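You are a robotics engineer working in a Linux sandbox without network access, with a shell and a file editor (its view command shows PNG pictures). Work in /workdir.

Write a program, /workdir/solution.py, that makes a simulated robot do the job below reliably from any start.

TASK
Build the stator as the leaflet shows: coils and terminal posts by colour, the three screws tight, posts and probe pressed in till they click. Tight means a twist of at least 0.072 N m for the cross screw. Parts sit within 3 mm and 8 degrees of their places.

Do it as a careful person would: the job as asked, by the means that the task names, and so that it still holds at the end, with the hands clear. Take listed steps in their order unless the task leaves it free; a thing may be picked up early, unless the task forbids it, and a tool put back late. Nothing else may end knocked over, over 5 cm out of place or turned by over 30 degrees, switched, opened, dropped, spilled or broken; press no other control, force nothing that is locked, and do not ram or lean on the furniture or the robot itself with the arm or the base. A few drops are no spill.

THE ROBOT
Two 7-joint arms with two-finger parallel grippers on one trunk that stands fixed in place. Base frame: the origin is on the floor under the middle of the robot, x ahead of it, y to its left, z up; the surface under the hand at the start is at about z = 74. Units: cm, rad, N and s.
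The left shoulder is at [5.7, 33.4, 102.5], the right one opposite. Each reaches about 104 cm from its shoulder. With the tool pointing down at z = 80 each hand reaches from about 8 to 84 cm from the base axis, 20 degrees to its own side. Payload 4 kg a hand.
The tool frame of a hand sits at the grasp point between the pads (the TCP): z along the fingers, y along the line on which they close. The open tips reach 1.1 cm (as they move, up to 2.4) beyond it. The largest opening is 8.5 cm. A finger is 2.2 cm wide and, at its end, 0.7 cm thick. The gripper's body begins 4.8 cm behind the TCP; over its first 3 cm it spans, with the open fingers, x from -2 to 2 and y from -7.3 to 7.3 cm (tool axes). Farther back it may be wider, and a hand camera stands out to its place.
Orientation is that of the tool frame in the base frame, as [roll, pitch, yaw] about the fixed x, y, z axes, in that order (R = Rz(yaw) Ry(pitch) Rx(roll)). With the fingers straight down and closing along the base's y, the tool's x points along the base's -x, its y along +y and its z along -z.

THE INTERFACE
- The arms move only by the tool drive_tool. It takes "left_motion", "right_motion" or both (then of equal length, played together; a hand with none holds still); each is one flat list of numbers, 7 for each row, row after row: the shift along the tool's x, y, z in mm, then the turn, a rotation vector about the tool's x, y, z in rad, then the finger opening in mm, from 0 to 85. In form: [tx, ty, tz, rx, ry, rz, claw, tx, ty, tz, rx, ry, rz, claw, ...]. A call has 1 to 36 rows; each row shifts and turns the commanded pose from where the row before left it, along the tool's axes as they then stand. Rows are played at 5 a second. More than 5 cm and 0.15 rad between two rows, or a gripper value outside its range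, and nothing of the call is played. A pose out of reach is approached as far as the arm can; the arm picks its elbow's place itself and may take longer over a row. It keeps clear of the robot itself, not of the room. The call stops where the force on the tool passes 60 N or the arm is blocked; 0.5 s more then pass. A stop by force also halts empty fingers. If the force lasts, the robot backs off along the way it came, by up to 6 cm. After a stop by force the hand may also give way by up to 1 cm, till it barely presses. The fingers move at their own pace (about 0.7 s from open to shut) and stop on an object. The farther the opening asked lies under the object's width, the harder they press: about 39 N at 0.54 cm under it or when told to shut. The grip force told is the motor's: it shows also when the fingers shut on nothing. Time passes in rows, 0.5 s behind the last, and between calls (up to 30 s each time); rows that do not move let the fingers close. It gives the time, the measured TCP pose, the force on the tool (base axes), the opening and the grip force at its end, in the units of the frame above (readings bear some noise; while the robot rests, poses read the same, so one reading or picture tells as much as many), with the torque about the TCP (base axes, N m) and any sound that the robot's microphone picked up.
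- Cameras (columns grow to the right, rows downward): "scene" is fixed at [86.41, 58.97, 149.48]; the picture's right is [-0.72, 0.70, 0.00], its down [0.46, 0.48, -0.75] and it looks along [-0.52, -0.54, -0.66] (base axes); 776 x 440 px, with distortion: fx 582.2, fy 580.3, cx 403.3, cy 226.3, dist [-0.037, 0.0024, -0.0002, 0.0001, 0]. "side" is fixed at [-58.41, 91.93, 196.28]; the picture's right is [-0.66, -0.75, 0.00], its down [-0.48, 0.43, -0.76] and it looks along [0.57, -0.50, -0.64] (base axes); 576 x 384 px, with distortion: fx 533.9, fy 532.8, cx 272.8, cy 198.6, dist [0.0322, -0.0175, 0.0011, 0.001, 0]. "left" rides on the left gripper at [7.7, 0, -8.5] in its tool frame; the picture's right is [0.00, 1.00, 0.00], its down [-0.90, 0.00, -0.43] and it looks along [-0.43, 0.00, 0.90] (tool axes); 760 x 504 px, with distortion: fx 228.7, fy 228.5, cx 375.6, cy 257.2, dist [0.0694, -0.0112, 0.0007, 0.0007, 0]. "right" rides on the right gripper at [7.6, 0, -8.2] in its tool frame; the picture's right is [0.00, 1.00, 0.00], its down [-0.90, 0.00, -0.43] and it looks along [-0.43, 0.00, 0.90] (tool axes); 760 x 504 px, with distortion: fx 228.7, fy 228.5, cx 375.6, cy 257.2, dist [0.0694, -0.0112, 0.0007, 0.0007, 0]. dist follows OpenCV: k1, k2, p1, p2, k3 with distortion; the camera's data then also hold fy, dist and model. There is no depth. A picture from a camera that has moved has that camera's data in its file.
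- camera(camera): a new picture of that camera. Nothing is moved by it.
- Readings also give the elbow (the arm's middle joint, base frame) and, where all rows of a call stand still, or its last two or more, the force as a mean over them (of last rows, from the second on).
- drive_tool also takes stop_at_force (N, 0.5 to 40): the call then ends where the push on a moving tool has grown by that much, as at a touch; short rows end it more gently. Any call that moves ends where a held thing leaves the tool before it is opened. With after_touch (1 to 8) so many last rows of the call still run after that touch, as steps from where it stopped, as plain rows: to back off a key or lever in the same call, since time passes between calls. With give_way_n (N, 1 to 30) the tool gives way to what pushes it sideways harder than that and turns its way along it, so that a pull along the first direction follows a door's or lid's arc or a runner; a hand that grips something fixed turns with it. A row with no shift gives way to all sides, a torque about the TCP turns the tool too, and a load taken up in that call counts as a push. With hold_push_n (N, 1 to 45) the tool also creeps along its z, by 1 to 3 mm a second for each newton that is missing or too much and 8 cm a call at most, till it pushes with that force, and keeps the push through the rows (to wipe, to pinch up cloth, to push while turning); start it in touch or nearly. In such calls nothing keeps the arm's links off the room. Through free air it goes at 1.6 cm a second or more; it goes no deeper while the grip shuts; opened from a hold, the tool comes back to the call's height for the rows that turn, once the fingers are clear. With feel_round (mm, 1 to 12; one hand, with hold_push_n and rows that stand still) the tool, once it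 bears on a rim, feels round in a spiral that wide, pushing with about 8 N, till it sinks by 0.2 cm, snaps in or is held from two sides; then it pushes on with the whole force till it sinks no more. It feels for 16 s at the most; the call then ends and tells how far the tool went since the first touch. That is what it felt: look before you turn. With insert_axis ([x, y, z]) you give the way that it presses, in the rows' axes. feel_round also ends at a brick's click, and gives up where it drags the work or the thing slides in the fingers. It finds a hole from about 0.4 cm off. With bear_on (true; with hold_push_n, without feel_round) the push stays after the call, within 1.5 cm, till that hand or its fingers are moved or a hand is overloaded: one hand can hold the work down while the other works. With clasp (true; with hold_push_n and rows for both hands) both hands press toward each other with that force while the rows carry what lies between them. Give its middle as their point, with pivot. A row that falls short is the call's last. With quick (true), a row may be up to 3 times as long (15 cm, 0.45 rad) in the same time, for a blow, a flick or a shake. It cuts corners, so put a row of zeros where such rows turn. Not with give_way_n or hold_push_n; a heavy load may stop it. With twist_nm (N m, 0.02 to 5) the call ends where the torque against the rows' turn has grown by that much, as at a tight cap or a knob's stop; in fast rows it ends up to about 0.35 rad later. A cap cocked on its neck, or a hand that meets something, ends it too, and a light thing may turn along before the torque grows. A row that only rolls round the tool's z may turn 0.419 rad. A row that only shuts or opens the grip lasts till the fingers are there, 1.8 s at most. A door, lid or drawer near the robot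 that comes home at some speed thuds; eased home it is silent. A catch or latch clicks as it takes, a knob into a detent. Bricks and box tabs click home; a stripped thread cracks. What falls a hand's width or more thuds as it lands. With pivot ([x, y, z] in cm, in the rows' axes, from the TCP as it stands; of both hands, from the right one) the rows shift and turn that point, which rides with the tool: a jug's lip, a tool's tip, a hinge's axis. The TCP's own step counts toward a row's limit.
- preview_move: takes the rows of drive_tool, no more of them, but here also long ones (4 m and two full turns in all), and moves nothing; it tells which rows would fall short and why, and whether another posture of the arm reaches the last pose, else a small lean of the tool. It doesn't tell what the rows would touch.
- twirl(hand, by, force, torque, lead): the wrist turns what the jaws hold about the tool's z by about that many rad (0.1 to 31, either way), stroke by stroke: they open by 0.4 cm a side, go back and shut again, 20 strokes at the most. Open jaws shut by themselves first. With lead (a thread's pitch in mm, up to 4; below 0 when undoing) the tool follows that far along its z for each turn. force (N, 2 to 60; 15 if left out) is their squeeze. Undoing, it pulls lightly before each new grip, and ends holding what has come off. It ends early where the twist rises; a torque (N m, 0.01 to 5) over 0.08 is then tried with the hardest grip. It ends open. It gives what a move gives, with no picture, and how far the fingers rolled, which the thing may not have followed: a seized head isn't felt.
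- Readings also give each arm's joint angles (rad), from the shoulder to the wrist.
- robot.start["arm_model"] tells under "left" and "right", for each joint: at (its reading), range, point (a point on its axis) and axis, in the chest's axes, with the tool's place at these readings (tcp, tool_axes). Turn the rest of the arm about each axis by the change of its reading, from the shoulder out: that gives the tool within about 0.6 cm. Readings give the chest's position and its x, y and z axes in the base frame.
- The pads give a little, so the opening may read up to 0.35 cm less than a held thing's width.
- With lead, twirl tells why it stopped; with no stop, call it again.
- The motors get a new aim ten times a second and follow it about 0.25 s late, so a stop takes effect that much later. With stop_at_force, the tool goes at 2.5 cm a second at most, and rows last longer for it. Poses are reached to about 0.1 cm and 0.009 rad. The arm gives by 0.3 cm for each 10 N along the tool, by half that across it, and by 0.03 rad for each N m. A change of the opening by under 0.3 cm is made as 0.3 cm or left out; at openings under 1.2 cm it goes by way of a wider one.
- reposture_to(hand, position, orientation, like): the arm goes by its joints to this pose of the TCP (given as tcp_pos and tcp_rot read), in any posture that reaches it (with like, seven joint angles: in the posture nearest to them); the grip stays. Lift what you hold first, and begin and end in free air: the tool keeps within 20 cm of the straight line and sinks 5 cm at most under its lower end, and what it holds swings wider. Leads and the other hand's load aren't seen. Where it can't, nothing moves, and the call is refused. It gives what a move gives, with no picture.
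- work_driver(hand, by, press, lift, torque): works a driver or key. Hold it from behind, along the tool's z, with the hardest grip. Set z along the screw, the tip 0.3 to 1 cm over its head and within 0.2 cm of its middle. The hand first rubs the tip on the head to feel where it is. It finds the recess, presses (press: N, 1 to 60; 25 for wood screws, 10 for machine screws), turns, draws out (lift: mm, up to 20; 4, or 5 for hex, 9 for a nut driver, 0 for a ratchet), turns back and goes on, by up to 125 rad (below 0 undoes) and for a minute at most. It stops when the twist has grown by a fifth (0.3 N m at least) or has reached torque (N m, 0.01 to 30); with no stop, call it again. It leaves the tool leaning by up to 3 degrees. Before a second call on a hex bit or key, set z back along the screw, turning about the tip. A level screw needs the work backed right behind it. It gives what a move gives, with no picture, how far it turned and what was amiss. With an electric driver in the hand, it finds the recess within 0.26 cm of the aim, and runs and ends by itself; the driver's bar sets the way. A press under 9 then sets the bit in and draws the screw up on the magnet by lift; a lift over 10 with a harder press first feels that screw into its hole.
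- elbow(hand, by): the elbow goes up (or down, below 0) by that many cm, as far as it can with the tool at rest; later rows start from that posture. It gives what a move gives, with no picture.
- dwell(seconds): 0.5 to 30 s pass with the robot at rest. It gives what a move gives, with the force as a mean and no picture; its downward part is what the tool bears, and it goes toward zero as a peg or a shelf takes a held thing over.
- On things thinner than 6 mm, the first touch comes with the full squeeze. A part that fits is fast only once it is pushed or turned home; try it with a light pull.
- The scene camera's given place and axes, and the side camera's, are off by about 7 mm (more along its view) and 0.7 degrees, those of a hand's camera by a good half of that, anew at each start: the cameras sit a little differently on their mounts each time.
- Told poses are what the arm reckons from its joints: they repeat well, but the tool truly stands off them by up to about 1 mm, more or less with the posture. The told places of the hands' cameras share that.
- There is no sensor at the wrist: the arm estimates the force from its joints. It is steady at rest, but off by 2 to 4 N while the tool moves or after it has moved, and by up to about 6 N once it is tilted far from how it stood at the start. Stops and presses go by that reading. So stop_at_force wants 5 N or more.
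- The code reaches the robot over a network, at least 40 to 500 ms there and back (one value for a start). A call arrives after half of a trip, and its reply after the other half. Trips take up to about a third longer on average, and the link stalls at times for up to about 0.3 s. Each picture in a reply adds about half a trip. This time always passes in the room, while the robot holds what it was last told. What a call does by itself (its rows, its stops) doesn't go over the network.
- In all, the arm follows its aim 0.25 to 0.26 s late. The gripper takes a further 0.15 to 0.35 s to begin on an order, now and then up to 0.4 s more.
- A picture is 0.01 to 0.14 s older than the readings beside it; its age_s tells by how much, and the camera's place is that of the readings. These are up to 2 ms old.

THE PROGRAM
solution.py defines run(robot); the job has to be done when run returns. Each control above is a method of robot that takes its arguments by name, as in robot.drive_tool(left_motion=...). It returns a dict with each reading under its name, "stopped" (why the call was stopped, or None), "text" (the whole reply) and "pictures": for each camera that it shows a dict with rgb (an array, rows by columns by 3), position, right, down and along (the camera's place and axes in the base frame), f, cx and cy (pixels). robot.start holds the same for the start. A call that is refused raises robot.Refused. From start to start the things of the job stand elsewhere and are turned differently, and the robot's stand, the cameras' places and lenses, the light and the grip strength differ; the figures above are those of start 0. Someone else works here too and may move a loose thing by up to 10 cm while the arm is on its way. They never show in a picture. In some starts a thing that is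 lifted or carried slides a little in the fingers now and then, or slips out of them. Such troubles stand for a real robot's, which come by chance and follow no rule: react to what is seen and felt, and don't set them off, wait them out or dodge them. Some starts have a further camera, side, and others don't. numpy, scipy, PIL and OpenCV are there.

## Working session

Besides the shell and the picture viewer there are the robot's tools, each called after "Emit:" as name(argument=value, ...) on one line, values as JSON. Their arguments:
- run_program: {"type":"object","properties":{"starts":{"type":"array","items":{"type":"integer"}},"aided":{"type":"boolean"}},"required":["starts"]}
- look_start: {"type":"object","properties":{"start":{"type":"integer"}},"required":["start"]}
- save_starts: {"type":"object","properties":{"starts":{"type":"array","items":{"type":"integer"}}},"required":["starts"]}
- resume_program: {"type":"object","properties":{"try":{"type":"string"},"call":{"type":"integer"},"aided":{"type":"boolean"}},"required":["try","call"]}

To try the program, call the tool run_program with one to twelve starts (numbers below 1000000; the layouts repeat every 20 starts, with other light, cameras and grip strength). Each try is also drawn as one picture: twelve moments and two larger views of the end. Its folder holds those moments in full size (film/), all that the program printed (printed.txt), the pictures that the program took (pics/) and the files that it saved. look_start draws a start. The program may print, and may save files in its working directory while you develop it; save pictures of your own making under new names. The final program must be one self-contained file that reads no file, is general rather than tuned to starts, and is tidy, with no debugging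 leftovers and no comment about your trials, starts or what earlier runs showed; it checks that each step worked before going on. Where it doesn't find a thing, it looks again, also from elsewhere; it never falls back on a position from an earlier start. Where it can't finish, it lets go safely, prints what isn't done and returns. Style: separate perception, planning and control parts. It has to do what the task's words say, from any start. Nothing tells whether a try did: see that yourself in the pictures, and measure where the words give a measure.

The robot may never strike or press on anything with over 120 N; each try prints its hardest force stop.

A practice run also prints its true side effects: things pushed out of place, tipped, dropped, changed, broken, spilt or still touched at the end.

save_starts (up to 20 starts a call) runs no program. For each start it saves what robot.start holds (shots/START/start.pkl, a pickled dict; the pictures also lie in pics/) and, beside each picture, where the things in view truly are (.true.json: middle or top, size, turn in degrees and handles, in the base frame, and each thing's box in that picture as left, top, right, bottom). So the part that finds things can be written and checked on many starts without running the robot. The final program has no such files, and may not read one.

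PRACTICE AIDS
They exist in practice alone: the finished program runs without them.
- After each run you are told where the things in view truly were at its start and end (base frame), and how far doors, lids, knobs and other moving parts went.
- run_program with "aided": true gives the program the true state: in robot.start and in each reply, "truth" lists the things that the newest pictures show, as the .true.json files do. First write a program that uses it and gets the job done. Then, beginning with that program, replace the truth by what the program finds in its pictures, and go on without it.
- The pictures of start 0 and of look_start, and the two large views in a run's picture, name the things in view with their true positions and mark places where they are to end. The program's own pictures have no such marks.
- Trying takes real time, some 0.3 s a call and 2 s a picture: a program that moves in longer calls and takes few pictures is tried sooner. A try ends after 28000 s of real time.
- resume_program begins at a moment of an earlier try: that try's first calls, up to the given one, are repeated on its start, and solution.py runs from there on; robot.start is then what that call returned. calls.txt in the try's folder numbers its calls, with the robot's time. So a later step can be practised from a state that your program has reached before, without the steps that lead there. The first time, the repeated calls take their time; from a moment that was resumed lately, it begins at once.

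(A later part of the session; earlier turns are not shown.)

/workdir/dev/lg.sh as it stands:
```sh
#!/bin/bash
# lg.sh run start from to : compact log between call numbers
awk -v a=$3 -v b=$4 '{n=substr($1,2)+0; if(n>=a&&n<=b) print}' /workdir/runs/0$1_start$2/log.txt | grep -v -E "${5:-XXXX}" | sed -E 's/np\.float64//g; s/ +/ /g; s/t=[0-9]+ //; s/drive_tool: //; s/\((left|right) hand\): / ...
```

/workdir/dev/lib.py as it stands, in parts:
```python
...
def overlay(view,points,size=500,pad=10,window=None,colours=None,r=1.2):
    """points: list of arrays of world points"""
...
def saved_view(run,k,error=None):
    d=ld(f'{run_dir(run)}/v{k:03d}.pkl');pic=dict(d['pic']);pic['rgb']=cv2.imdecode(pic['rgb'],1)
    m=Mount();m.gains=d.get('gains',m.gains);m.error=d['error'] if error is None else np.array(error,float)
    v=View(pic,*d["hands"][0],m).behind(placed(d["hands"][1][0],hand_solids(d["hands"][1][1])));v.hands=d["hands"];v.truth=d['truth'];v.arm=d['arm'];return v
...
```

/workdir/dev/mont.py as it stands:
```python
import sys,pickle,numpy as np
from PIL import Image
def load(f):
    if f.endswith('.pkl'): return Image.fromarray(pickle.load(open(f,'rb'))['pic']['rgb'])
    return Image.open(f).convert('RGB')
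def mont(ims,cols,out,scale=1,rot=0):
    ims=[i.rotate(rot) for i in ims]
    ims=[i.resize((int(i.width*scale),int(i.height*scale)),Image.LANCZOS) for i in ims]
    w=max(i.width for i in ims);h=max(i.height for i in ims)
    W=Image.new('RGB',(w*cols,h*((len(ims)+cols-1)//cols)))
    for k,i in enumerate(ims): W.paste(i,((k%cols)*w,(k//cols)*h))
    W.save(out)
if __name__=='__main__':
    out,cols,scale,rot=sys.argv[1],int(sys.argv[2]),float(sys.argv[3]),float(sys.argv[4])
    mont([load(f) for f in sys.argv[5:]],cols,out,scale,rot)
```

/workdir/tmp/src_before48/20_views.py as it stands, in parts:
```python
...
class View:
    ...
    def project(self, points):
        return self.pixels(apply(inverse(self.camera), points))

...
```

Emit:
run_program(starts=[53,54,55,56,57,59,60,61,62,63,64,65])

```text
start 53: the program ran to its end; ended at 1950 s after 623 calls; force stops 0; side effects: none; picture: runs/048_start53/film.png
truly, at the start (base frame, cm): stator housing middle [29.3, 4.2, 77.3], turned 169.0 degrees; red stator coil middle [42.0, 12.6, 77.1], turned 154.0 degrees; yellow stator coil middle [44.8, 34.7, 77.1], turned -61.0 degrees; blue stator coil middle [33.0, 47.3, 77.1], turned -59.0 degrees; red stator coil middle [45.6, 44.2, 77.1], turned -19.0 degrees; yellow stator coil middle [41.9, 28.0, 77.1], turned -162.0 degrees; blue stator coil middle [23.8, 34.1, 77.1], turned -128.0 degrees; connection ring middle [28.5, -15.8, 74.9], turned 25.0 degrees; cross screw middle [39.4, -8.3, 74.3], turned 93.0 degrees; cross screw middle [48.0, -15.8, 75.4], turned -90.0 degrees; cross screw middle [40.9, -25.9, 74.3], turned 14.0 degrees; red terminal post middle [42.0, -22.1, 74.7], turned -2.0 degrees; yellow terminal post middle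 [62.6, -25.3, 74.7], turned -72.0 degrees; blue terminal post middle [56.8, -20.9, 74.7], turned -48.0 degrees; temperature probe middle [45.9, -40.8, 74.7], turned 68.0 degrees; leaflet middle [63.4, 6.9, 87.3], turned -85.0 degrees
truly, at the end (base frame, cm): stator housing middle [29.4, 4.2, 77.3], turned 169.0 degrees; red stator coil middle [26.2, 4.8, 78.4], turned 169.0 degrees; yellow stator coil middle [27.3, 1.7, 78.4], turned -131.0 degrees; blue stator coil middle [30.4, 1.1, 78.4], turned -69.0 degrees; red stator coil middle [32.5, 3.6, 78.4], turned -9.0 degrees; yellow stator coil middle [31.6, 6.6, 78.4], turned 49.0 degrees; blue stator coil middle [28.3, 7.3, 78.4], turned 109.0 degrees; connection ring middle [29.6, 5.1, 81.5], turned 169.0 degrees; cross screw middle [33.6, -0.2, 80.7], turned -115.0 degrees; cross screw middle [30.5, 10.2, 80.7], turned -130.0 degrees; red terminal post middle [33.5, 5.7, 83.2], turned -101.0 degrees; yellow terminal post middle [26.1, 7.1, 83.2], turned -75.0 degrees; blue terminal post middle [28.6, -0.1, 83.2], turned -92.0 degrees; temperature probe middle [23.2, 5.4, 79.8], turned -55.0 degrees; cross screwdriver middle [30.6, -33.9, 75.3], turned 2.0 degrees
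screw 3: the screw has got away
screw 3: the screw has got away
The stator is built.

start 54: the program ran to its end; ended at 2131 s after 762 calls; force stops 0; side effects: none; picture: runs/048_start54/film.png
truly, at the start (base frame, cm): stator housing middle [35.4, -6.1, 77.3], turned 130.0 degrees; red stator coil middle [29.6, 13.4, 77.1], turned 106.0 degrees; yellow stator coil middle [46.0, 10.5, 77.1], turned 180.0 degrees; blue stator coil middle [40.7, 23.2, 77.1], turned -158.0 degrees; red stator coil middle [48.7, 26.7, 77.1], turned 177.0 degrees; yellow stator coil middle [37.3, 9.0, 77.1], turned 89.0 degrees; blue stator coil middle [34.2, 20.8, 77.1], turned -54.0 degrees; connection ring middle [29.8, -28.0, 74.9], turned -42.0 degrees; cross screw middle [50.9, -6.5, 74.4], turned 14.0 degrees; cross screw middle [55.8, -6.7, 74.3], turned 124.0 degrees; cross screw middle [41.7, -32.0, 74.3], turned -98.0 degrees; red terminal post middle [61.4, -22.3, 74.7], turned 168.0 degrees; yellow terminal post middle [54.0, -37.8, 74.7], turned -179.0 degrees; blue terminal post middle [68.1, -20.0, 74.7], turned -13.0 degrees; temperature probe middle [62.6, -44.1, 74.7], turned -72.0 degrees; leaflet middle [71.5, 5.2, 87.3], turned -89.0 degrees
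truly, at the end (base frame, cm): stator housing middle [35.4, -6.2, 77.3], turned 130.0 degrees; red stator coil middle [37.5, -8.7, 78.4], turned -50.0 degrees; yellow stator coil middle [32.2, -6.8, 78.4], turned -170.0 degrees; blue stator coil middle [36.6, -3.1, 78.4], turned 70.0 degrees; red stator coil middle [33.4, -3.6, 78.4], turned 131.0 degrees; yellow stator coil middle [38.6, -5.6, 78.4], turned 10.0 degrees; blue stator coil middle [34.4, -9.3, 78.4], turned -110.0 degrees; connection ring middle [36.2, -5.6, 81.5], turned 130.0 degrees; cross screw middle [29.5, -4.6, 80.7], turned 65.0 degrees; cross screw middle [36.0, -12.2, 80.7], turned 136.0 degrees; cross screw middle [40.1, -2.3, 80.7], turned -113.0 degrees; red terminal post middle [39.6, -7.7, 83.2], turned -107.0 degrees; yellow terminal post middle [34.8, -1.8, 83.2], turned -104.0 degrees; blue terminal post middle [32.1, -9.0, 83.2], turned -124.0 degrees; temperature probe middle [31.4, -1.3, 79.8], turned 26.0 degrees; cross screwdriver middle [32.1, -44.8, 75.5], turned 3.0 degrees
yellow coils: the yellow coil has got away
yellow coils: the yellow coil has got away
yellow coils: the yellow coil has got away
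screw 2: the screw has got away
The stator is built.

start 55: the program ran to its end; ended at 1512 s after 545 calls; force stops 0; side effects: none; picture: runs/048_start55/film.png
truly, at the start (base frame, cm): stator housing middle [48.2, 1.7, 77.3], turned -113.0 degrees; red stator coil middle [36.7, 20.8, 77.1], turned 36.0 degrees; yellow stator coil middle [53.7, 18.1, 77.1], turned 35.0 degrees; blue stator coil middle [31.3, 50.2, 77.1], turned -22.0 degrees; red stator coil middle [32.7, 37.6, 77.1], turned 107.0 degrees; yellow stator coil middle [46.2, 23.6, 77.1], turned -160.0 degrees; blue stator coil middle [40.9, 31.2, 77.1], turned -90.0 degrees; connection ring middle [36.2, -21.0, 74.9], turned 172.0 degrees; cross screw middle [61.4, 2.0, 74.3], turned 21.0 degrees; cross screw middle [63.1, -12.9, 74.3], turned 3.0 degrees; cross screw middle [63.7, -4.8, 74.3], turned -17.0 degrees; red terminal post middle [62.6, -26.9, 74.7], turned -71.0 degrees; yellow terminal post middle [69.3, -23.1, 74.7], turned 4.0 degrees; blue terminal post middle [63.6, -21.2, 74.7], turned 22.0 degrees; temperature probe middle [51.4, -39.4, 74.7], turned 73.0 degrees; leaflet middle [76.8, 5.6, 87.3], turned -93.0 degrees
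truly, at the end (base frame, cm): stator housing middle [48.2, 1.7, 77.3], turned -113.0 degrees; red stator coil middle [49.5, 4.8, 78.4], turned 66.0 degrees; yellow stator coil middle [50.2, -0.8, 78.4], turned -54.0 degrees; blue stator coil middle [51.5, 2.1, 78.4], turned 6.0 degrees; red stator coil middle [47.0, -1.3, 78.4], turned -115.0 degrees; yellow stator coil middle [46.3, 4.4, 78.4], turned 127.0 degrees; blue stator coil middle [45.0, 1.3, 78.4], turned -172.0 degrees; connection ring middle [47.5, 2.1, 81.5], turned -113.0 degrees; cross screw middle [49.5, -4.2, 81.2], turned -132.0 degrees; cross screw middle [53.4, -14.2, 75.5], turned 69.0 degrees; cross screw middle [53.4, 4.9, 81.2], turned -81.0 degrees; red terminal post middle [62.6, -26.9, 74.7], turned -71.0 degrees; yellow terminal post middle [69.3, -23.1, 74.7], turned 4.0 degrees; blue terminal post middle [63.6, -21.2, 74.7], turned 22.0 degrees; temperature probe middle [51.4, -39.4, 74.7], turned 73.0 degrees; cross screwdriver middle [37.9, -34.7, 75.5], turned 6.0 degrees
blue coils: the blue coil has got away
ring: the ring has got away
screw 3: the screw has got away
screw 3: no screw is to be had
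Not done: screw 3, tightening screw 1, tightening screw 2, tightening screw 3, laying the screwdriver down, blue post, red post, yellow post, probe, putting the screwdriver back

start 56: the program ran to its end; ended at 1902 s after 663 calls; force stops 0; side effects: none; picture: runs/048_start56/film.png
truly, at the start (base frame, cm): stator housing middle [67.6, -3.0, 77.3], turned -69.0 degrees; red stator coil middle [48.9, 2.6, 77.1], turned 75.0 degrees; yellow stator coil middle [50.0, 26.3, 77.1], turned -164.0 degrees; blue stator coil middle [58.9, 36.0, 77.1], turned 87.0 degrees; red stator coil middle [69.3, 32.6, 77.1], turned -166.0 degrees; yellow stator coil middle [58.5, 13.7, 77.1], turned 46.0 degrees; blue stator coil middle [43.4, 27.4, 77.1], turned -158.0 degrees; connection ring middle [47.7, -20.2, 74.9], turned 168.0 degrees; cross screw middle [53.8, -3.2, 74.3], turned -140.0 degrees; cross screw middle [60.4, -18.1, 74.3], turned -122.0 degrees; cross screw middle [63.0, -25.0, 74.3], turned 115.0 degrees; red terminal post middle [62.0, -32.8, 74.7], turned -160.0 degrees; yellow terminal post middle [57.5, -31.9, 74.7], turned -80.0 degrees; blue terminal post middle [76.8, -29.2, 74.7], turned -160.0 degrees; temperature probe middle [57.7, -25.4, 74.7], turned -180.0 degrees; cross screwdriver middle [50.4, -41.0, 75.5], turned -14.0 degrees
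truly, at the end (base frame, cm): stator housing middle [67.6, -3.1, 77.3], turned -69.0 degrees; red stator coil middle [68.8, -6.1, 78.4], turned -67.0 degrees; yellow stator coil middle [70.8, -3.5, 78.4], turned -8.0 degrees; blue stator coil middle [69.6, -0.5, 78.4], turned 52.0 degrees; red stator coil middle [66.5, 0.0, 78.4], turned 113.0 degrees; yellow stator coil middle [64.4, -2.6, 78.4], turned 173.0 degrees; blue stator coil middle [65.6, -5.6, 78.4], turned -129.0 degrees; connection ring middle [66.8, -3.4, 81.5], turned -69.0 degrees; cross screw middle [72.7, -6.4, 80.7], turned 94.0 degrees; cross screw middle [69.1, 2.9, 80.7], turned -117.0 degrees; red terminal post middle [64.2, -0.3, 83.2], turned -134.0 degrees; yellow terminal post middle [67.0, -7.4, 83.2], turned -140.0 degrees; blue terminal post middle [71.7, -1.4, 83.2], turned -128.0 degrees; temperature probe middle [69.9, -8.9, 79.8], turned -129.0 degrees; cross screwdriver middle [51.3, -41.0, 75.5], turned -15.0 degrees
screw 1: the hands find no place to meet
The stator is built.

start 57: the program ran to its end; ended at 1859 s after 587 calls; force stops 0; side effects: none; picture: runs/048_start57/film.png
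truly, at the start (base frame, cm): stator housing middle [56.9, 1.6, 77.3], turned -16.0 degrees; red stator coil middle [44.7, 14.9, 77.1], turned -134.0 degrees; yellow stator coil middle [56.1, 29.1, 77.1], turned 110.0 degrees; blue stator coil middle [38.9, 41.0, 77.1], turned 0.0 degrees; red stator coil middle [61.7, 41.9, 77.1], turned 63.0 degrees; yellow stator coil middle [41.4, 8.0, 77.1], turned 31.0 degrees; blue stator coil middle [45.0, 29.0, 77.1], turned -112.0 degrees; connection ring middle [43.4, -16.9, 74.9], turned 20.0 degrees; cross screw middle [72.8, -17.4, 74.3], turned -104.0 degrees; cross screw middle [71.0, -11.4, 74.3], turned 30.0 degrees; cross screw middle [67.8, -19.7, 74.4], turned 118.0 degrees; red terminal post middle [50.9, -35.3, 74.7], turned 171.0 degrees; yellow terminal post middle [45.3, -42.4, 74.7], turned -56.0 degrees; blue terminal post middle [63.0, -23.0, 76.1], turned -90.0 degrees; temperature probe middle [68.9, -36.6, 74.7], turned 141.0 degrees; cross screwdriver middle [50.4, -29.0, 75.5], turned 1.0 degrees
truly, at the end (base frame, cm): stator housing middle [56.9, 1.6, 77.3], turned -16.0 degrees; red stator coil middle [53.8, 2.4, 78.4], turned 163.0 degrees; yellow stator coil middle [54.5, -0.7, 78.4], turned -136.0 degrees; blue stator coil middle [56.2, 4.7, 78.4], turned 103.0 degrees; red stator coil middle [60.0, 0.7, 78.4], turned -17.0 degrees; yellow stator coil middle [59.3, 3.8, 78.4], turned 44.0 degrees; blue stator coil middle [57.6, -1.5, 78.4], turned -76.0 degrees; connection ring middle [56.7, 0.7, 81.5], turned -17.0 degrees; cross screw middle [55.2, -4.3, 80.7], turned -154.0 degrees; cross screw middle [53.1, 6.3, 80.7], turned -144.0 degrees; cross screw middle [62.7, 3.6, 80.7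], turned -144.0 degrees; red terminal post middle [52.6, 0.5, 83.2], turned -137.0 degrees; yellow terminal post middle [59.9, -1.6, 83.2], turned -79.0 degrees; blue terminal post middle [58.2, 5.8, 83.2], turned -49.0 degrees; temperature probe middle [62.9, -0.1, 79.8], turned -93.0 degrees; cross screwdriver middle [51.2, -28.8, 75.8], turned 0.0 degrees
The stator is built.

start 59: the program ran to its end; ended at 3282 s after 1243 calls; force stops 0; side effects: none; picture: runs/048_start59/film.png
truly, at the start (base frame, cm): stator housing middle [62.7, 6.9, 77.3], turned -101.0 degrees; red stator coil middle [43.9, 12.2, 77.1], turned -130.0 degrees; yellow stator coil middle [66.0, 23.2, 77.1], turned 44.0 degrees; blue stator coil middle [53.9, 28.6, 77.1], turned 21.0 degrees; red stator coil middle [55.8, 37.9, 77.1], turned -9.0 degrees; yellow stator coil middle [54.0, 18.9, 77.1], turned -105.0 degrees; blue stator coil middle [45.4, 27.6, 77.1], turned 109.0 degrees; connection ring middle [44.0, -17.3, 74.9], turned 69.0 degrees; cross screw middle [52.4, -4.5, 74.3], turned -5.0 degrees; cross screw middle [57.3, -12.2, 74.3], turned -172.0 degrees; cross screw middle [70.6, -11.7, 74.3], turned 72.0 degrees; red terminal post middle [76.0, -14.9, 74.7], turned 173.0 degrees; yellow terminal post middle [81.0, -22.2, 74.7], turned -74.0 degrees; blue terminal post middle [67.8, -20.0, 74.7], turned -87.0 degrees; temperature probe middle [68.3, -36.3, 74.7], turned -51.0 degrees; cross screwdriver middle [45.4, -35.4, 75.5], turned 18.0 degrees
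truly, at the end (base frame, cm): stator housing middle [62.6, 6.9, 77.3], turned -101.0 degrees; red stator coil middle [62.0, 3.7, 78.4], turned -100.0 degrees; yellow stator coil middle [60.2, 9.0, 78.4], turned 139.0 degrees; blue stator coil middle [65.7, 7.9, 78.4], turned 18.0 degrees; red stator coil middle [63.2, 10.0, 78.4], turned 80.0 degrees; yellow stator coil middle [65.1, 4.7, 78.4], turned -41.0 degrees; blue stator coil middle [59.6, 5.8, 78.4], turned -160.0 degrees; connection ring middle [61.8, 7.0, 81.5], turned -100.0 degrees; cross screw middle [65.2, 1.3, 80.7], turned 72.0 degrees; cross screw middle [56.6, 8.0, 80.7], turned -145.0 degrees; red terminal post middle [61.1, 11.0, 83.2], turned -72.0 degrees; yellow terminal post middle [59.8, 3.5, 83.2], turned -91.0 degrees; blue terminal post middle [66.9, 6.0, 83.2], turned -72.0 degrees; temperature probe middle [63.9, -29.6, 75.9], turned 113.0 degrees; cross screwdriver middle [46.4, -35.3, 75.5], turned 17.0 degrees
screw 1: the screw has got away
probe: the probe has got away
probe: the probe couldn't be picked up
probe: the probe couldn't be picked up
probe: the probe couldn't be picked up
probe: no probe is to be had
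Not done: probe, putting the screwdriver back

start 60: the program ran to its end; ended at 1874 s after 678 calls; force stops 0; side effects: none; picture: runs/048_start60/film.png
truly, at the start (base frame, cm): stator housing middle [41.1, 1.2, 77.3], turned -26.0 degrees; red stator coil middle [33.6, 17.3, 77.1], turned 15.0 degrees; yellow stator coil middle [57.7, 25.7, 77.1], turned -81.0 degrees; blue stator coil middle [33.5, 44.4, 77.1], turned 132.0 degrees; red stator coil middle [48.4, 30.8, 77.1], turned 9.0 degrees; yellow stator coil middle [42.5, 20.5, 77.1], turned -7.0 degrees; blue stator coil middle [33.8, 27.3, 77.1], turned 22.0 degrees; connection ring middle [32.1, -24.6, 74.9], turned -97.0 degrees; cross screw middle [39.9, -12.3, 74.3], turned 153.0 degrees; cross screw middle [61.2, -3.7, 74.3], turned -24.0 degrees; cross screw middle [59.2, -7.5, 74.4], turned 104.0 degrees; red terminal post middle [53.0, -31.6, 76.1], turned -90.0 degrees; yellow terminal post middle [53.0, -35.2, 76.1], turned -90.0 degrees; blue terminal post middle [56.1, -16.5, 74.7], turned 87.0 degrees; temperature probe middle [57.9, -25.8, 74.7], turned 16.0 degrees; leaflet middle [77.1, -10.7, 87.3], turned -82.0 degrees
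truly, at the end (base frame, cm): stator housing middle [41.1, 1.2, 77.3], turned -26.0 degrees; red stator coil middle [38.2, 2.6, 78.4], turned 154.0 degrees; yellow stator coil middle [43.8, 2.9, 78.4], turned 34.0 degrees; blue stator coil middle [41.3, -2.0, 78.4], turned -86.0 degrees; red stator coil middle [43.9, -0.2, 78.4], turned -26.0 degrees; yellow stator coil middle [38.4, -0.6, 78.4], turned -146.0 degrees; blue stator coil middle [40.9, 4.4, 78.4], turned 94.0 degrees; connection ring middle [40.7, 0.4, 81.5], turned -26.0 degrees; cross screw middle [47.1, 2.1, 80.7], turned 43.0 degrees; cross screw middle [38.4, -4.3, 80.7], turned 44.0 degrees; cross screw middle [38.1, 6.5, 80.7], turned -165.0 degrees; red terminal post middle [36.7, 0.9, 83.2], turned -37.0 degrees; yellow terminal post middle [43.5, -2.5, 83.2], turned -61.0 degrees; blue terminal post middle [43.0, 5.1, 83.2], turned -150.0 degrees; temperature probe middle [46.7, -1.6, 79.8], turned 48.0 degrees; cross screwdriver middle [36.3, -41.8, 75.2], turned -19.0 degrees
blue coils: the blue coil has got away
blue coils: the blue coil has got away
screw 3: the screw has got away
The stator is built.

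start 61: the program ran to its end; ended at 1802 s after 596 calls; force stops 0; side effects: none; picture: runs/048_start61/film.png
truly, at the start (base frame, cm): stator housing middle [57.5, 10.5, 77.3], turned 82.0 degrees; red stator coil middle [37.7, 19.1, 77.1], turned 167.0 degrees; yellow stator coil middle [67.7, 33.3, 77.1], turned -82.0 degrees; blue stator coil middle [39.4, 36.8, 77.1], turned 17.0 degrees; red stator coil middle [65.8, 40.9, 77.1], turned 110.0 degrees; yellow stator coil middle [56.0, 25.1, 77.1], turned -18.0 degrees; blue stator coil middle [51.1, 31.7, 77.1], turned 61.0 degrees; connection ring middle [41.8, -8.2, 74.9], turned 16.0 degrees; cross screw middle [57.1, -10.6, 74.4], turned -111.0 degrees; cross screw middle [57.5, -17.2, 74.3], turned -54.0 degrees; cross screw middle [69.6, -24.9, 74.3], turned 50.0 degrees; red terminal post middle [63.0, -30.2, 76.1], turned -139.0 degrees; yellow terminal post middle [75.5, -25.0, 74.7], turned 152.0 degrees; blue terminal post middle [68.0, -31.6, 74.7], turned 118.0 degrees; temperature probe middle [55.2, -36.3, 74.7], turned 60.0 degrees; cross screwdriver middle [47.8, -27.3, 75.5], turned -1.0 degrees
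truly, at the end (base frame, cm): stator housing middle [57.5, 10.5, 77.3], turned 82.0 degrees; red stator coil middle [57.0, 7.3, 78.4], turned -98.0 degrees; yellow stator coil middle [60.0, 8.5, 78.4], turned -38.0 degrees; blue stator coil middle [54.5, 9.3, 78.4], turned -158.0 degrees; red stator coil middle [57.9, 13.7, 78.4], turned 81.0 degrees; yellow stator coil middle [55.0, 12.5, 78.4], turned 142.0 degrees; blue stator coil middle [60.5, 11.7, 78.4], turned 21.0 degrees; connection ring middle [58.3, 10.4, 81.5], turned 81.0 degrees; cross screw middle [54.7, 15.9, 80.7], turned -77.0 degrees; cross screw middle [63.5, 9.6, 80.7], turned -135.0 degrees; cross screw middle [53.3, 6.0, 80.7], turned -121.0 degrees; red terminal post middle [59.1, 6.4, 83.2], turned -102.0 degrees; yellow terminal post middle [60.3, 13.9, 83.2], turned -54.0 degrees; blue terminal post middle [53.1, 11.2, 83.2], turned -118.0 degrees; temperature probe middle [58.4, 16.7, 79.8], turned -6.0 degrees; cross screwdriver middle [48.7, -28.0, 75.2], turned -4.0 degrees
The stator is built.

start 62: the program ran to its end; ended at 2370 s after 766 calls; force stops 0; side effects: none; picture: runs/048_start62/film.png
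truly, at the start (base frame, cm): stator housing middle [58.1, 13.3, 77.3], turned 52.0 degrees; red stator coil middle [34.9, 8.5, 77.1], turned 18.0 degrees; yellow stator coil middle [55.0, 31.2, 77.1], turned 124.0 degrees; blue stator coil middle [33.1, 26.6, 77.1], turned -19.0 degrees; red stator coil middle [50.7, 39.2, 77.1], turned -38.0 degrees; yellow stator coil middle [43.4, 26.2, 77.1], turned 154.0 degrees; blue stator coil middle [32.5, 37.1, 77.1], turned -10.0 degrees; connection ring middle [43.0, -15.0, 74.9], turned 8.0 degrees; cross screw middle [63.8, 0.4, 74.3], turned 172.0 degrees; cross screw middle [52.7, -0.6, 74.3], turned 13.0 degrees; cross screw middle [67.6, -11.4, 74.3], turned 71.0 degrees; red terminal post middle [68.8, -16.8, 74.7], turned -3.0 degrees; yellow terminal post middle [52.9, -14.7, 74.7], turned 159.0 degrees; blue terminal post middle [62.9, -16.7, 74.7], turned 150.0 degrees; temperature probe middle [69.3, -27.8, 74.7], turned -88.0 degrees; cross screwdriver middle [41.0, -30.3, 75.5], turned 19.0 degrees
truly, at the end (base frame, cm): stator housing middle [58.0, 13.2, 77.3], turned 52.0 degrees; red stator coil middle [60.1, 15.7, 78.4], turned 53.0 degrees; yellow stator coil middle [56.7, 16.2, 78.4], turned 111.0 degrees; blue stator coil middle [61.3, 12.8, 78.4], turned -9.0 degrees; red stator coil middle [56.0, 10.6, 78.4], turned -128.0 degrees; yellow stator coil middle [59.3, 10.2, 78.4], turned -68.0 degrees; blue stator coil middle [54.8, 13.7, 78.4], turned 172.0 degrees; connection ring middle [58.7, 12.7, 81.5], turned 52.0 degrees; cross screw middle [62.8, 9.5, 80.7], turned -83.0 degrees; cross screw middle [52.2, 11.4, 80.7], turned 54.0 degrees; cross screw middle [58.3, 19.3, 80.7],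 turned -88.0 degrees; red terminal post middle [57.4, 8.8, 83.2], turned -53.0 degrees; yellow terminal post middle [62.1, 14.9, 83.2], turned -83.0 degrees; blue terminal post middle [54.5, 15.9, 83.2], turned -66.0 degrees; temperature probe middle [61.9, 18.2, 79.8], turned -25.0 degrees; cross screwdriver middle [42.3, -30.9, 75.2], turned 17.0 degrees
tightening screw 2: the screw doesn't get tight
The stator is built.

start 63: the program ran to its end; ended at 2319 s after 773 calls; force stops 0; side effects: none; picture: runs/048_start63/film.png
truly, at the start (base frame, cm): stator housing middle [42.0, -9.0, 77.3], turned -144.0 degrees; red stator coil middle [37.7, 6.1, 77.1], turned -89.0 degrees; yellow stator coil middle [51.1, 12.2, 77.1], turned 91.0 degrees; blue stator coil middle [39.3, 29.1, 77.1], turned 16.0 degrees; red stator coil middle [53.0, 37.7, 77.1], turned -47.0 degrees; yellow stator coil middle [61.9, -0.8, 77.1], turned 97.0 degrees; blue stator coil middle [39.4, 14.3, 77.1], turned -110.0 degrees; connection ring middle [39.8, -28.0, 74.9], turned 166.0 degrees; cross screw middle [61.6, -9.0, 74.3], turned 47.0 degrees; cross screw middle [66.2, -25.1, 74.3], turned 9.0 degrees; cross screw middle [70.3, -25.1, 74.4], turned -124.0 degrees; red terminal post middle [78.3, -25.3, 74.7], turned -142.0 degrees; yellow terminal post middle [60.7, -46.0, 74.7], turned -52.0 degrees; blue terminal post middle [71.1, -19.9, 74.7], turned -54.0 degrees; temperature probe middle [52.5, -56.9, 74.7], turned -120.0 degrees; cross screwdriver middle [43.1, -42.0, 75.5], turned 5.0 degrees
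truly, at the end (base frame, cm): stator housing middle [42.0, -9.0, 77.3], turned -144.0 degrees; red stator coil middle [39.4, -11.0, 78.4], turned -144.0 degrees; yellow stator coil middle [41.6, -5.8, 78.4], turned 97.0 degrees; blue stator coil middle [45.0, -10.3, 78.4], turned -23.0 degrees; red stator coil middle [44.6, -7.1, 78.4], turned 36.0 degrees; yellow stator coil middle [42.4, -12.2, 78.4], turned -84.0 degrees; blue stator coil middle [39.1, -7.7, 78.4], turned 157.0 degrees; connection ring middle [41.5, -8.3, 81.5], turned -144.0 degrees; cross screw middle [40.1, -14.8, 80.7], turned -154.0 degrees; cross screw middle [48.1, -8.8, 80.7], turned -149.0 degrees; cross screw middle [38.4, -4.1, 80.7], turned -137.0 degrees; red terminal post middle [43.8, -5.0, 83.2], turned -83.0 degrees; yellow terminal post middle [37.6, -9.5, 83.2], turned -116.0 degrees; blue terminal post middle [44.6, -12.6, 83.2], turned -130.0 degrees; temperature probe middle [36.9, -12.7, 79.8], turned -68.0 degrees; cross screwdriver middle [43.9, -41.6, 75.3], turned 8.0 degrees
tightening screw 3: the screwdriver doesn't sit straight in the hand
The stator is built.

start 64: the program ran to its end; ended at 2428 s after 837 calls; force stops 0; side effects: none; picture: runs/048_start64/film.png
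truly, at the start (base frame, cm): stator housing middle [34.0, 9.2, 77.3], turned 179.0 degrees; red stator coil middle [38.6, 28.3, 77.1], turned 100.0 degrees; yellow stator coil middle [52.5, 20.2, 77.1], turned 53.0 degrees; blue stator coil middle [34.3, 35.7, 77.1], turned 140.0 degrees; red stator coil middle [49.4, 34.7, 77.1], turned -53.0 degrees; yellow stator coil middle [50.7, 12.4, 77.1], turned -73.0 degrees; blue stator coil middle [27.9, 23.2, 77.1], turned 156.0 degrees; connection ring middle [31.3, -20.8, 74.9], turned 10.0 degrees; cross screw middle [45.9, 0.3, 74.3], turned 18.0 degrees; cross screw middle [48.8, 1.4, 74.3], turned -111.0 degrees; cross screw middle [53.1, -23.3, 74.3], turned -134.0 degrees; red terminal post middle [59.8, -24.3, 74.7], turned -73.0 degrees; yellow terminal post middle [41.5, -22.1, 74.7], turned -96.0 degrees; blue terminal post middle [59.2, -19.2, 74.7], turned -87.0 degrees; temperature probe middle [61.2, -34.0, 74.7], turned -58.0 degrees; leaflet middle [72.7, 8.6, 87.3], turned -96.0 degrees
truly, at the end (base frame, cm): stator housing middle [34.0, 9.2, 77.3], turned 179.0 degrees; red stator coil middle [37.3, 9.1, 78.4], turned -2.0 degrees; yellow stator coil middle [35.7, 11.9, 78.4], turned 59.0 degrees; blue stator coil middle [32.5, 12.0, 78.4], turned 119.0 degrees; red stator coil middle [30.8, 9.2, 78.4], turned 178.0 degrees; yellow stator coil middle [32.4, 6.4, 78.4], turned -122.0 degrees; blue stator coil middle [35.5, 6.3, 78.4], turned -61.0 degrees; connection ring middle [34.0, 10.0, 81.5], turned 178.0 degrees; cross screw middle [34.1, 15.3, 80.7], turned -121.0 degrees; cross screw middle [28.9, 5.8, 80.7], turned -128.0 degrees; red terminal post middle [37.9, 11.2, 83.2],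 turned -104.0 degrees; yellow terminal post middle [30.2, 11.4, 83.2], turned -78.0 degrees; blue terminal post middle [33.9, 4.7, 83.2], turned -92.0 degrees; temperature probe middle [27.7, 9.3, 79.8], turned -30.0 degrees; cross screwdriver middle [32.6, -30.8, 75.5], turned -4.0 degrees
yellow coils: the yellow coil has got away
tightening screw 1: the screwdriver doesn't sit straight in the hand
tightening screw 1: the screwdriver has got away
The stator is built.

start 65: the program ran to its end; ended at 1806 s after 594 calls; force stops 0; side effects: none; picture: runs/048_start65/film.png
truly, at the start (base frame, cm): stator housing middle [56.9, 2.3, 77.3], turned 29.0 degrees; red stator coil middle [57.0, 19.0, 77.1], turned -44.0 degrees; yellow stator coil middle [49.6, 25.0, 77.1], turned -163.0 degrees; blue stator coil middle [48.7, 48.9, 77.1], turned -6.0 degrees; red stator coil middle [55.1, 31.7, 77.1], turned -13.0 degrees; yellow stator coil middle [74.1, 16.4, 77.1], turned 114.0 degrees; blue stator coil middle [51.1, 38.3, 77.1], turned 108.0 degrees; connection ring middle [52.4, -18.9, 74.9], turned 10.0 degrees; cross screw middle [70.1, 3.5, 74.3], turned -8.0 degrees; cross screw middle [70.8, -5.4, 74.3], turned 178.0 degrees; cross screw middle [81.4, -17.2, 74.4], turned 174.0 degrees; red terminal post middle [82.5, -21.9, 74.7], turned 19.0 degrees; yellow terminal post middle [74.5, -26.4, 74.7], turned 104.0 degrees; blue terminal post middle [62.5, -17.6, 74.7], turned 35.0 degrees; temperature probe middle [83.0, -32.4, 74.7], turned -19.0 degrees; cross screwdriver middle [52.2, -34.7, 75.5], turned 1.0 degrees
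truly, at the end (base frame, cm): stator housing middle [56.9, 2.3, 77.3], turned 29.0 degrees; red stator coil middle [54.0, 0.7, 78.4], turned -150.0 degrees; yellow stator coil middle [56.9, -0.9, 78.4], turned -91.0 degrees; blue stator coil middle [59.7, 0.6, 78.4], turned -31.0 degrees; red stator coil middle [59.6, 3.9, 78.4], turned 31.0 degrees; yellow stator coil middle [57.0, 5.5, 78.4], turned 89.0 degrees; blue stator coil middle [54.1, 4.0, 78.4], turned 149.0 degrees; connection ring middle [57.3, 1.6, 81.5], turned 30.0 degrees; cross screw middle [50.8, 2.9, 80.7], turned 68.0 degrees; cross screw middle [59.5, 7.8, 80.7], turned -81.0 degrees; cross screw middle [59.9, -3.0, 80.7], turned 66.0 degrees; red terminal post middle [54.6, -1.5, 83.2], turned -106.0 degrees; yellow terminal post middle [61.3, 2.3, 83.2], turned -135.0 degrees; blue terminal post middle [54.7, 6.2, 83.2], turned -67.0 degrees; temperature probe middle [62.4, 5.4, 79.8], turned -80.0 degrees; cross screwdriver middle [53.4, -34.7, 75.5], turned -3.0 degrees
The stator is built.
```

```bash
cd /workdir; W=170 dev/lg.sh 48 55 330 460 "housing|stopped in row" | head -50; echo; W=170 dev/lg.sh 48 59 540 800 "housing|stopped in row" | head -90
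```

```text
[330 v53] searched screw [54. 0. 74.03] []
[332 v54] searched screw [ 68. -28. 74.03] []
[334 v55] searched screw [40. 0. 74.03] []
[339 v57] searched screw [68. 0. 74.03] []
[342 v58] searched screw [ 54. -42. 74.03] []
[344 v59] searched screw [ 26. -14. 74.03] []
[346 v60] searched screw [ 40. -42. 74.03] []
[348 v61] searched screw [ 68. -42. 74.03] []
[351 v62] searched screw [ 82. -14. 74.03] []
[353 v63] searched screw [ 26. -28. 74.03] []
[355 v64] searched screw [ 82. -28. 74.03] []
[358 v65] searched screw [54. 14. 74.03] []
[360 v66] searched screw [26. 0. 74.03] []
[362 v67] searched screw [40. 14. 74.03] []
[365 v68] searched screw [68. 14. 74.03] []
[368 v69] searched screw [ 26. -42. 74.03] []
[370 v70] searched screw [ 82. -42. 74.03] []
[372 v71] searched screw [ 54. -56. 74.03] []
[374 v72] searched screw [ 40. -56. 74.03] []
[376 v73] searched screw [ 68. -56. 74.03] []
[379 v74] searched screw [26. 14. 74.03] []
[382 v75] searched screw [54. 28. 74.03] []
[385 v76] searched screw [ 26. -56. 74.03] []
[388 v77] searched screw [40. 28. 74.03] []
[392 v78] searched screw [68. 28. 74.03] []
[395 v79] searched screw [ 82. -56. 74.03] []
[397 v80] searched screw [ 54. -14. 74.03] []
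[399 v81] searched screw [26. 28. 74.03] []
[403 v82] searched screw [82. 28. 74.03] []
[406 v83] searched screw [ 54. -28. 74.03] []
[408 v84] searched screw [ 40. -14. 74.03] []
[411 v85] searched screw [54. 42. 74.03] []
[414 v86] searched screw [ 68. -14. 74.03] []
[417 v87] searched screw [40. 42. 74.03] []
[419 v88] searched screw [68. 42. 74.03] []
[422 v89] searched screw [ 40. -28. 74.03] []
[424 v90] searched screw [54. 0. 74.03] []
[426 v91] searched screw [ 68. -28. 74.03] []
[429 v92] searched screw [26. 42. 74.03] []
[431 v93] searched screw [82. 42. 74.03] []
[433 v94] searched screw [40. 0. 74.03] []
[436 v95] searched screw [68. 0. 74.03] []
[438 v96] searched screw [ 54. -42. 74.03] []
[440 v97] searched screw [ 26. -14. 74.03] []
[442 v98] searched screw [ 40. -42. 74.03] []
[445 v99] searched screw [54. 56. 74.03] []
[448 v100] searched screw [ 68. -42. 74.03] []
[450 v101] searched screw [ 82. -14. 74.03] []
[452 v102] searched screw [ 26. -28. 74.03] []
[455 v103] searched screw [40. 56. 74.03] []

[540 v63] felt [-0.09 0.13 0.23] [-2.4 -1.5 -1. ]
[546 v63] head at red post 0.17 [-0.3 0. -0.5] 0.72
[547 v63] None | heard: snap
[547 v63] pushed 20 [61.08 10.88 87.28] [-2.8 0.8 18.8]
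[548 v63] CHECKPOINT next: yellow post
[551 v64] lead 0.030333097094259465 [ 0.27 -0.96 0. ]
[553 v65] lead 0.1325925322732665 [ 0.27 -0.96 0. ]
[556 v66] pick yellow post right [ 81.05 -22.23 74.68] 0.89 [0.03 0. 0.5 0.99] 0
[563 v66] gripped True -0.11 0.48 [1. 0.2 0.7]
[564 v66] reposture_to REFUSED it found no way there; n right [-0.07 1.14 -0.04 0.88 -0.64 1.47 0.72] [-0.33 0.02 0.14 1.82 -0. 1.3 -1.1 ] [ 0.16 1.3 -0.04 0.39 0.04 1.33
[572 v66] taker gap 1.36 False [-1.5 -2.8 -0.8] [2.4 1. 0.3]
[581 v67] inserted [0.03 0.05 0.21] [-0.4 0.4 0.3]
[582 v67] felt [-0.03 0.08 0.24] [ 0. -2.2 -0.2]
[589 v67] head at yellow post 0.18 [-1.3 -1.2 -1.4] 0.72
[590 v67] None | heard: snap
[590 v67] pushed 20 [59.73 3.25 87.31] [-2.8 -0.8 21.3]
[591 v67] CHECKPOINT next: probe
[595 v68] pick probe right [ 68.32 -36.3 74.7 ] 0.91 [0.27 0.01 0.56 0.71] 0
[602 v68] gripped True -0.08 0.57 [ 2.1 0.4 -0.1]
[604 v68] LOST in reposture_to probe [ 62. -28.6 79.66] [0.0, 0.0]
[604 v68] SETBACK probe the probe has got away
[607 v69] searched probe [ 68. -28. 74.01] [(array([ 63.06, -30.26, 77.11]), (0.9))]
[612 v71] pick probe right [ 63.07 -30.2 77.11] 0.9 [0.06 0. 1.24 0.71] 0
[617 v71] DEEPER 0.4
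[620 v71] gripped False 0.04 0.4 [1.2 0.5 1. ]
[626 v72] pick probe right [ 63.07 -30.23 77.11] 0.9 [0.03 0. 1.24 0.71] 1
[630 v72] DEEPER 0.4
[633 v72] gripped False -0.0 0.36 [1.6 0.8 1.5]
[639 v73] pick probe right [ 63.09 -30.19 77.11] 0.59 [0.04 0. 1.24 0.71] 2
[644 v73] DEEPER 0.36
[647 v73] gripped False 0.09 0.32 [ 1.7 -0.8 0.2]
[653 v74] NOT THERE probe [ 63.09 -30.19 77.11]
[655 v75] searched probe [ 54. -28. 74.01] []
[657 v76] searched probe [ 68. -42. 74.01] []
[659 v77] searched probe [ 54. -42. 74.01] []
[661 v78] searched probe [ 68. -14. 74.01] []
[663 v79] searched probe [ 54. -14. 74.01] []
[665 v80] searched probe [ 82. -28. 74.01] []
[667 v81] searched probe [ 82. -42. 74.01] []
[669 v82] searched probe [ 40. -28. 74.01] []
[671 v83] searched probe [ 82. -14. 74.01] [(array([ 63.07, -30.17, 77.11]), (0.9))]
[674 v84] pick probe right [ 63.03 -30.26 77.11] 0.85 [0.1 0. 1.24 0.71] 0
[679 v84] DEEPER 0.23
[682 v84] gripped False 0.05 0.32 [ 1.6 -0.7 0.7]
[688 v85] pick probe right [ 63.07 -30.23 77.11] 0.77 [0.05 0. 1.24 0.71] 1
[693 v85] DEEPER 0.4
[696 v85] gripped False -0.13 0.44 [ 1.4 -0.8 0.6]
[702 v86] pick probe right [ 63.02 -30.25 77.11] 0.64 [0.05 0. 1.24 0.71] 2
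[706 v86] DEEPER 0.27
[709 v86] gripped False 0.03 0.36 [ 1. -1.4 0.4]
[715 v87] pick probe right [ 63.02 -30.23 77.11] 0.7 [0.02 0. 1.24 0.71] 3
[720 v87] DEEPER 0.36
[723 v87] gripped False -0.02 0.32 [ 1.5 -1.4 -0.2]
[726 v87] SETBACK probe the probe couldn't be picked up
[734 v90] pick probe right [ 63.05 -30.28 77.11] 0.85 [0.03 0. 1.24 0.71] 0
[739 v90] DEEPER 0.27
[742 v90] gripped False -0.04 0.36 [ 2.2 -0.4 -0.1]
[748 v91] pick probe right [ 63.04 -30.29 77.11] 0.87 [0.01 0. 1.24 0.71] 1
[751 v91] DEEPER 0.36
[754 v91] gripped False -0.0 0.32 [1. 0.2 1. ]
[760 v92] pick probe right [ 63.01 -30.29 77.11] 0.62 [0.03 0. 1.24 0.71] 2
[763 v92] DEEPER 0.4
[766 v92] gripped False 0.02 0.44 [1.2 0.4 0.5]
[772 v93] pick probe right [ 62.98 -30.26 77.11] 0.66 [0.04 0. 1.24 0.71] 3
[777 v93] DEEPER 0.27
[780 v93] gripped False -0.03 0.36 [ 1.3 -1.4 0. ]
[788 v95] pick probe right [ 63.09 -30.28 77.11] 0.84 [0.02 0. 1.24 0.71] 0
[792 v95] DEEPER 0.36
[795 v95] gripped False 0.05 0.32 [ 1.1 -0.2 0. ]
```

View /workdir/runs/048_start59/film.png

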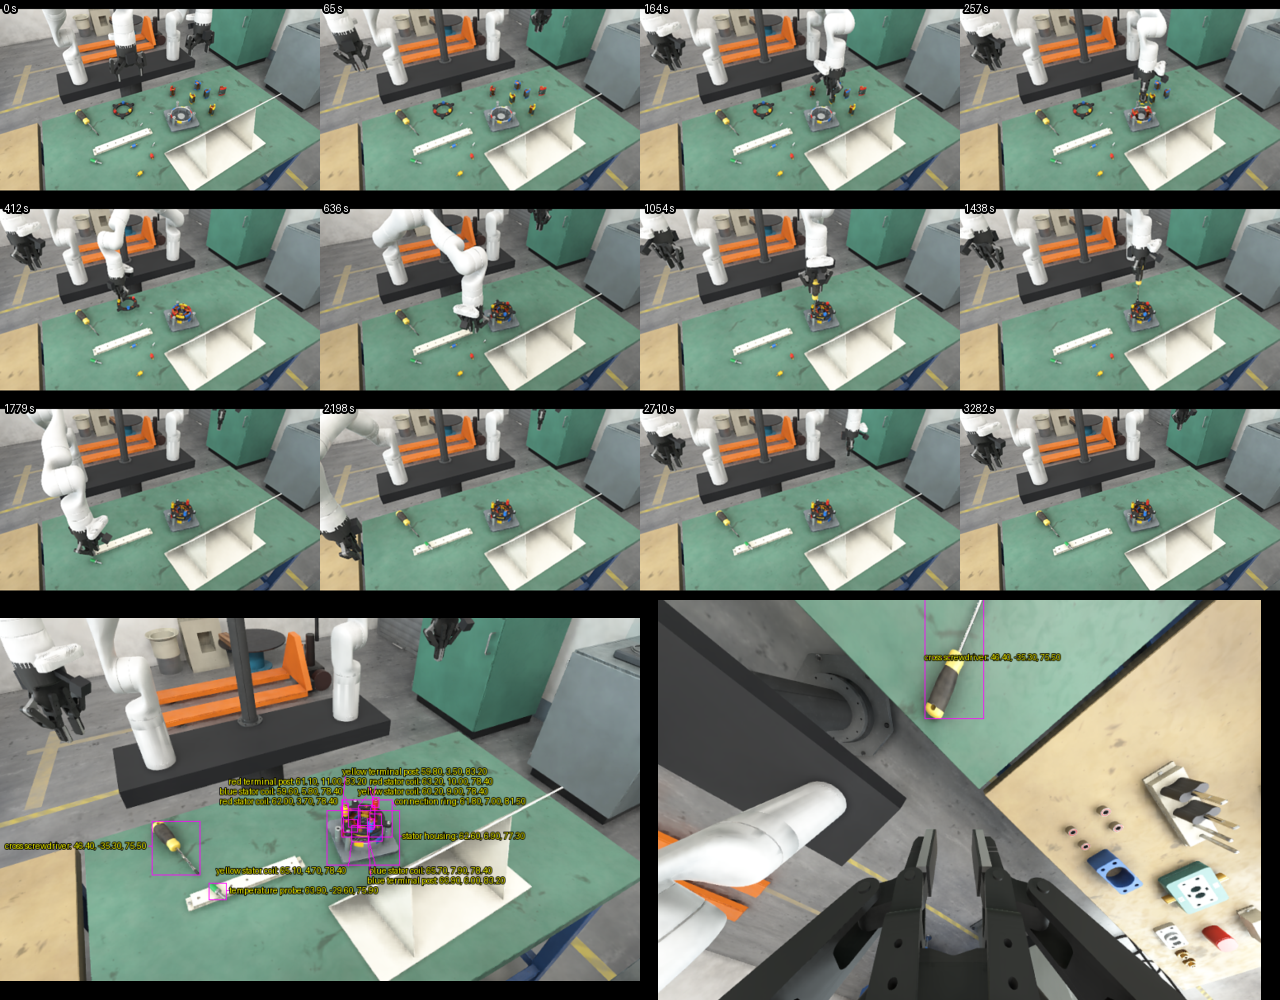

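```bash
cd /workdir; W=170 dev/lg.sh 48 55 290 330 "housing|stopped in row" | tail -12; cd dev; python - <<'E'
from lib import *
ims=[]
for s,p,ks in ((55,(53.4,-14.2,75.5),(49,50,51,52,80,86)),(59,(63.9,-29.6,75.9),(69,70,71,73,83,84))):
    d=f'/workdir/runs/048_start{s}'; p=np.array(p)
    for k in ks:
        v=saved_view(d,k); uv=v.project(p); r=4*229/np.linalg.norm(p-v.eye)
        ims.append(overlay(v,[],260,window=(*(uv-r),*(uv+r))))
mont(ims,6,'/workdir/tmp/m.png')
E
```

```text
[302 v46] head at screw -0.06 [ 0.8 -0.7 0.1] 0.71
[303 v46] CHECKPOINT next: screw 3
[307 v47] pick screw right [ 63.1 -12.9 74.36] 0.87 [0.34 0.12 0.42 1.11] 0
[314 v47] gripped True -0.12 0.41 [-0.8 -1.9 0. ]
[317 v47] LOST in reposture_to screw [ 53.23 -17.41 78.24] [0.0, 0.0]
[317 v47] SETBACK screw 3 the screw has got away
[320 v48] searched screw [ 54. -14. 74.03] []
[322 v49] searched screw [ 54. -28. 74.03] []
[324 v50] searched screw [ 40. -14. 74.03] []
[326 v51] searched screw [ 68. -14. 74.03] []
[328 v52] searched screw [ 40. -28. 74.03] []
[330 v53] searched screw [54. 0. 74.03] []
```

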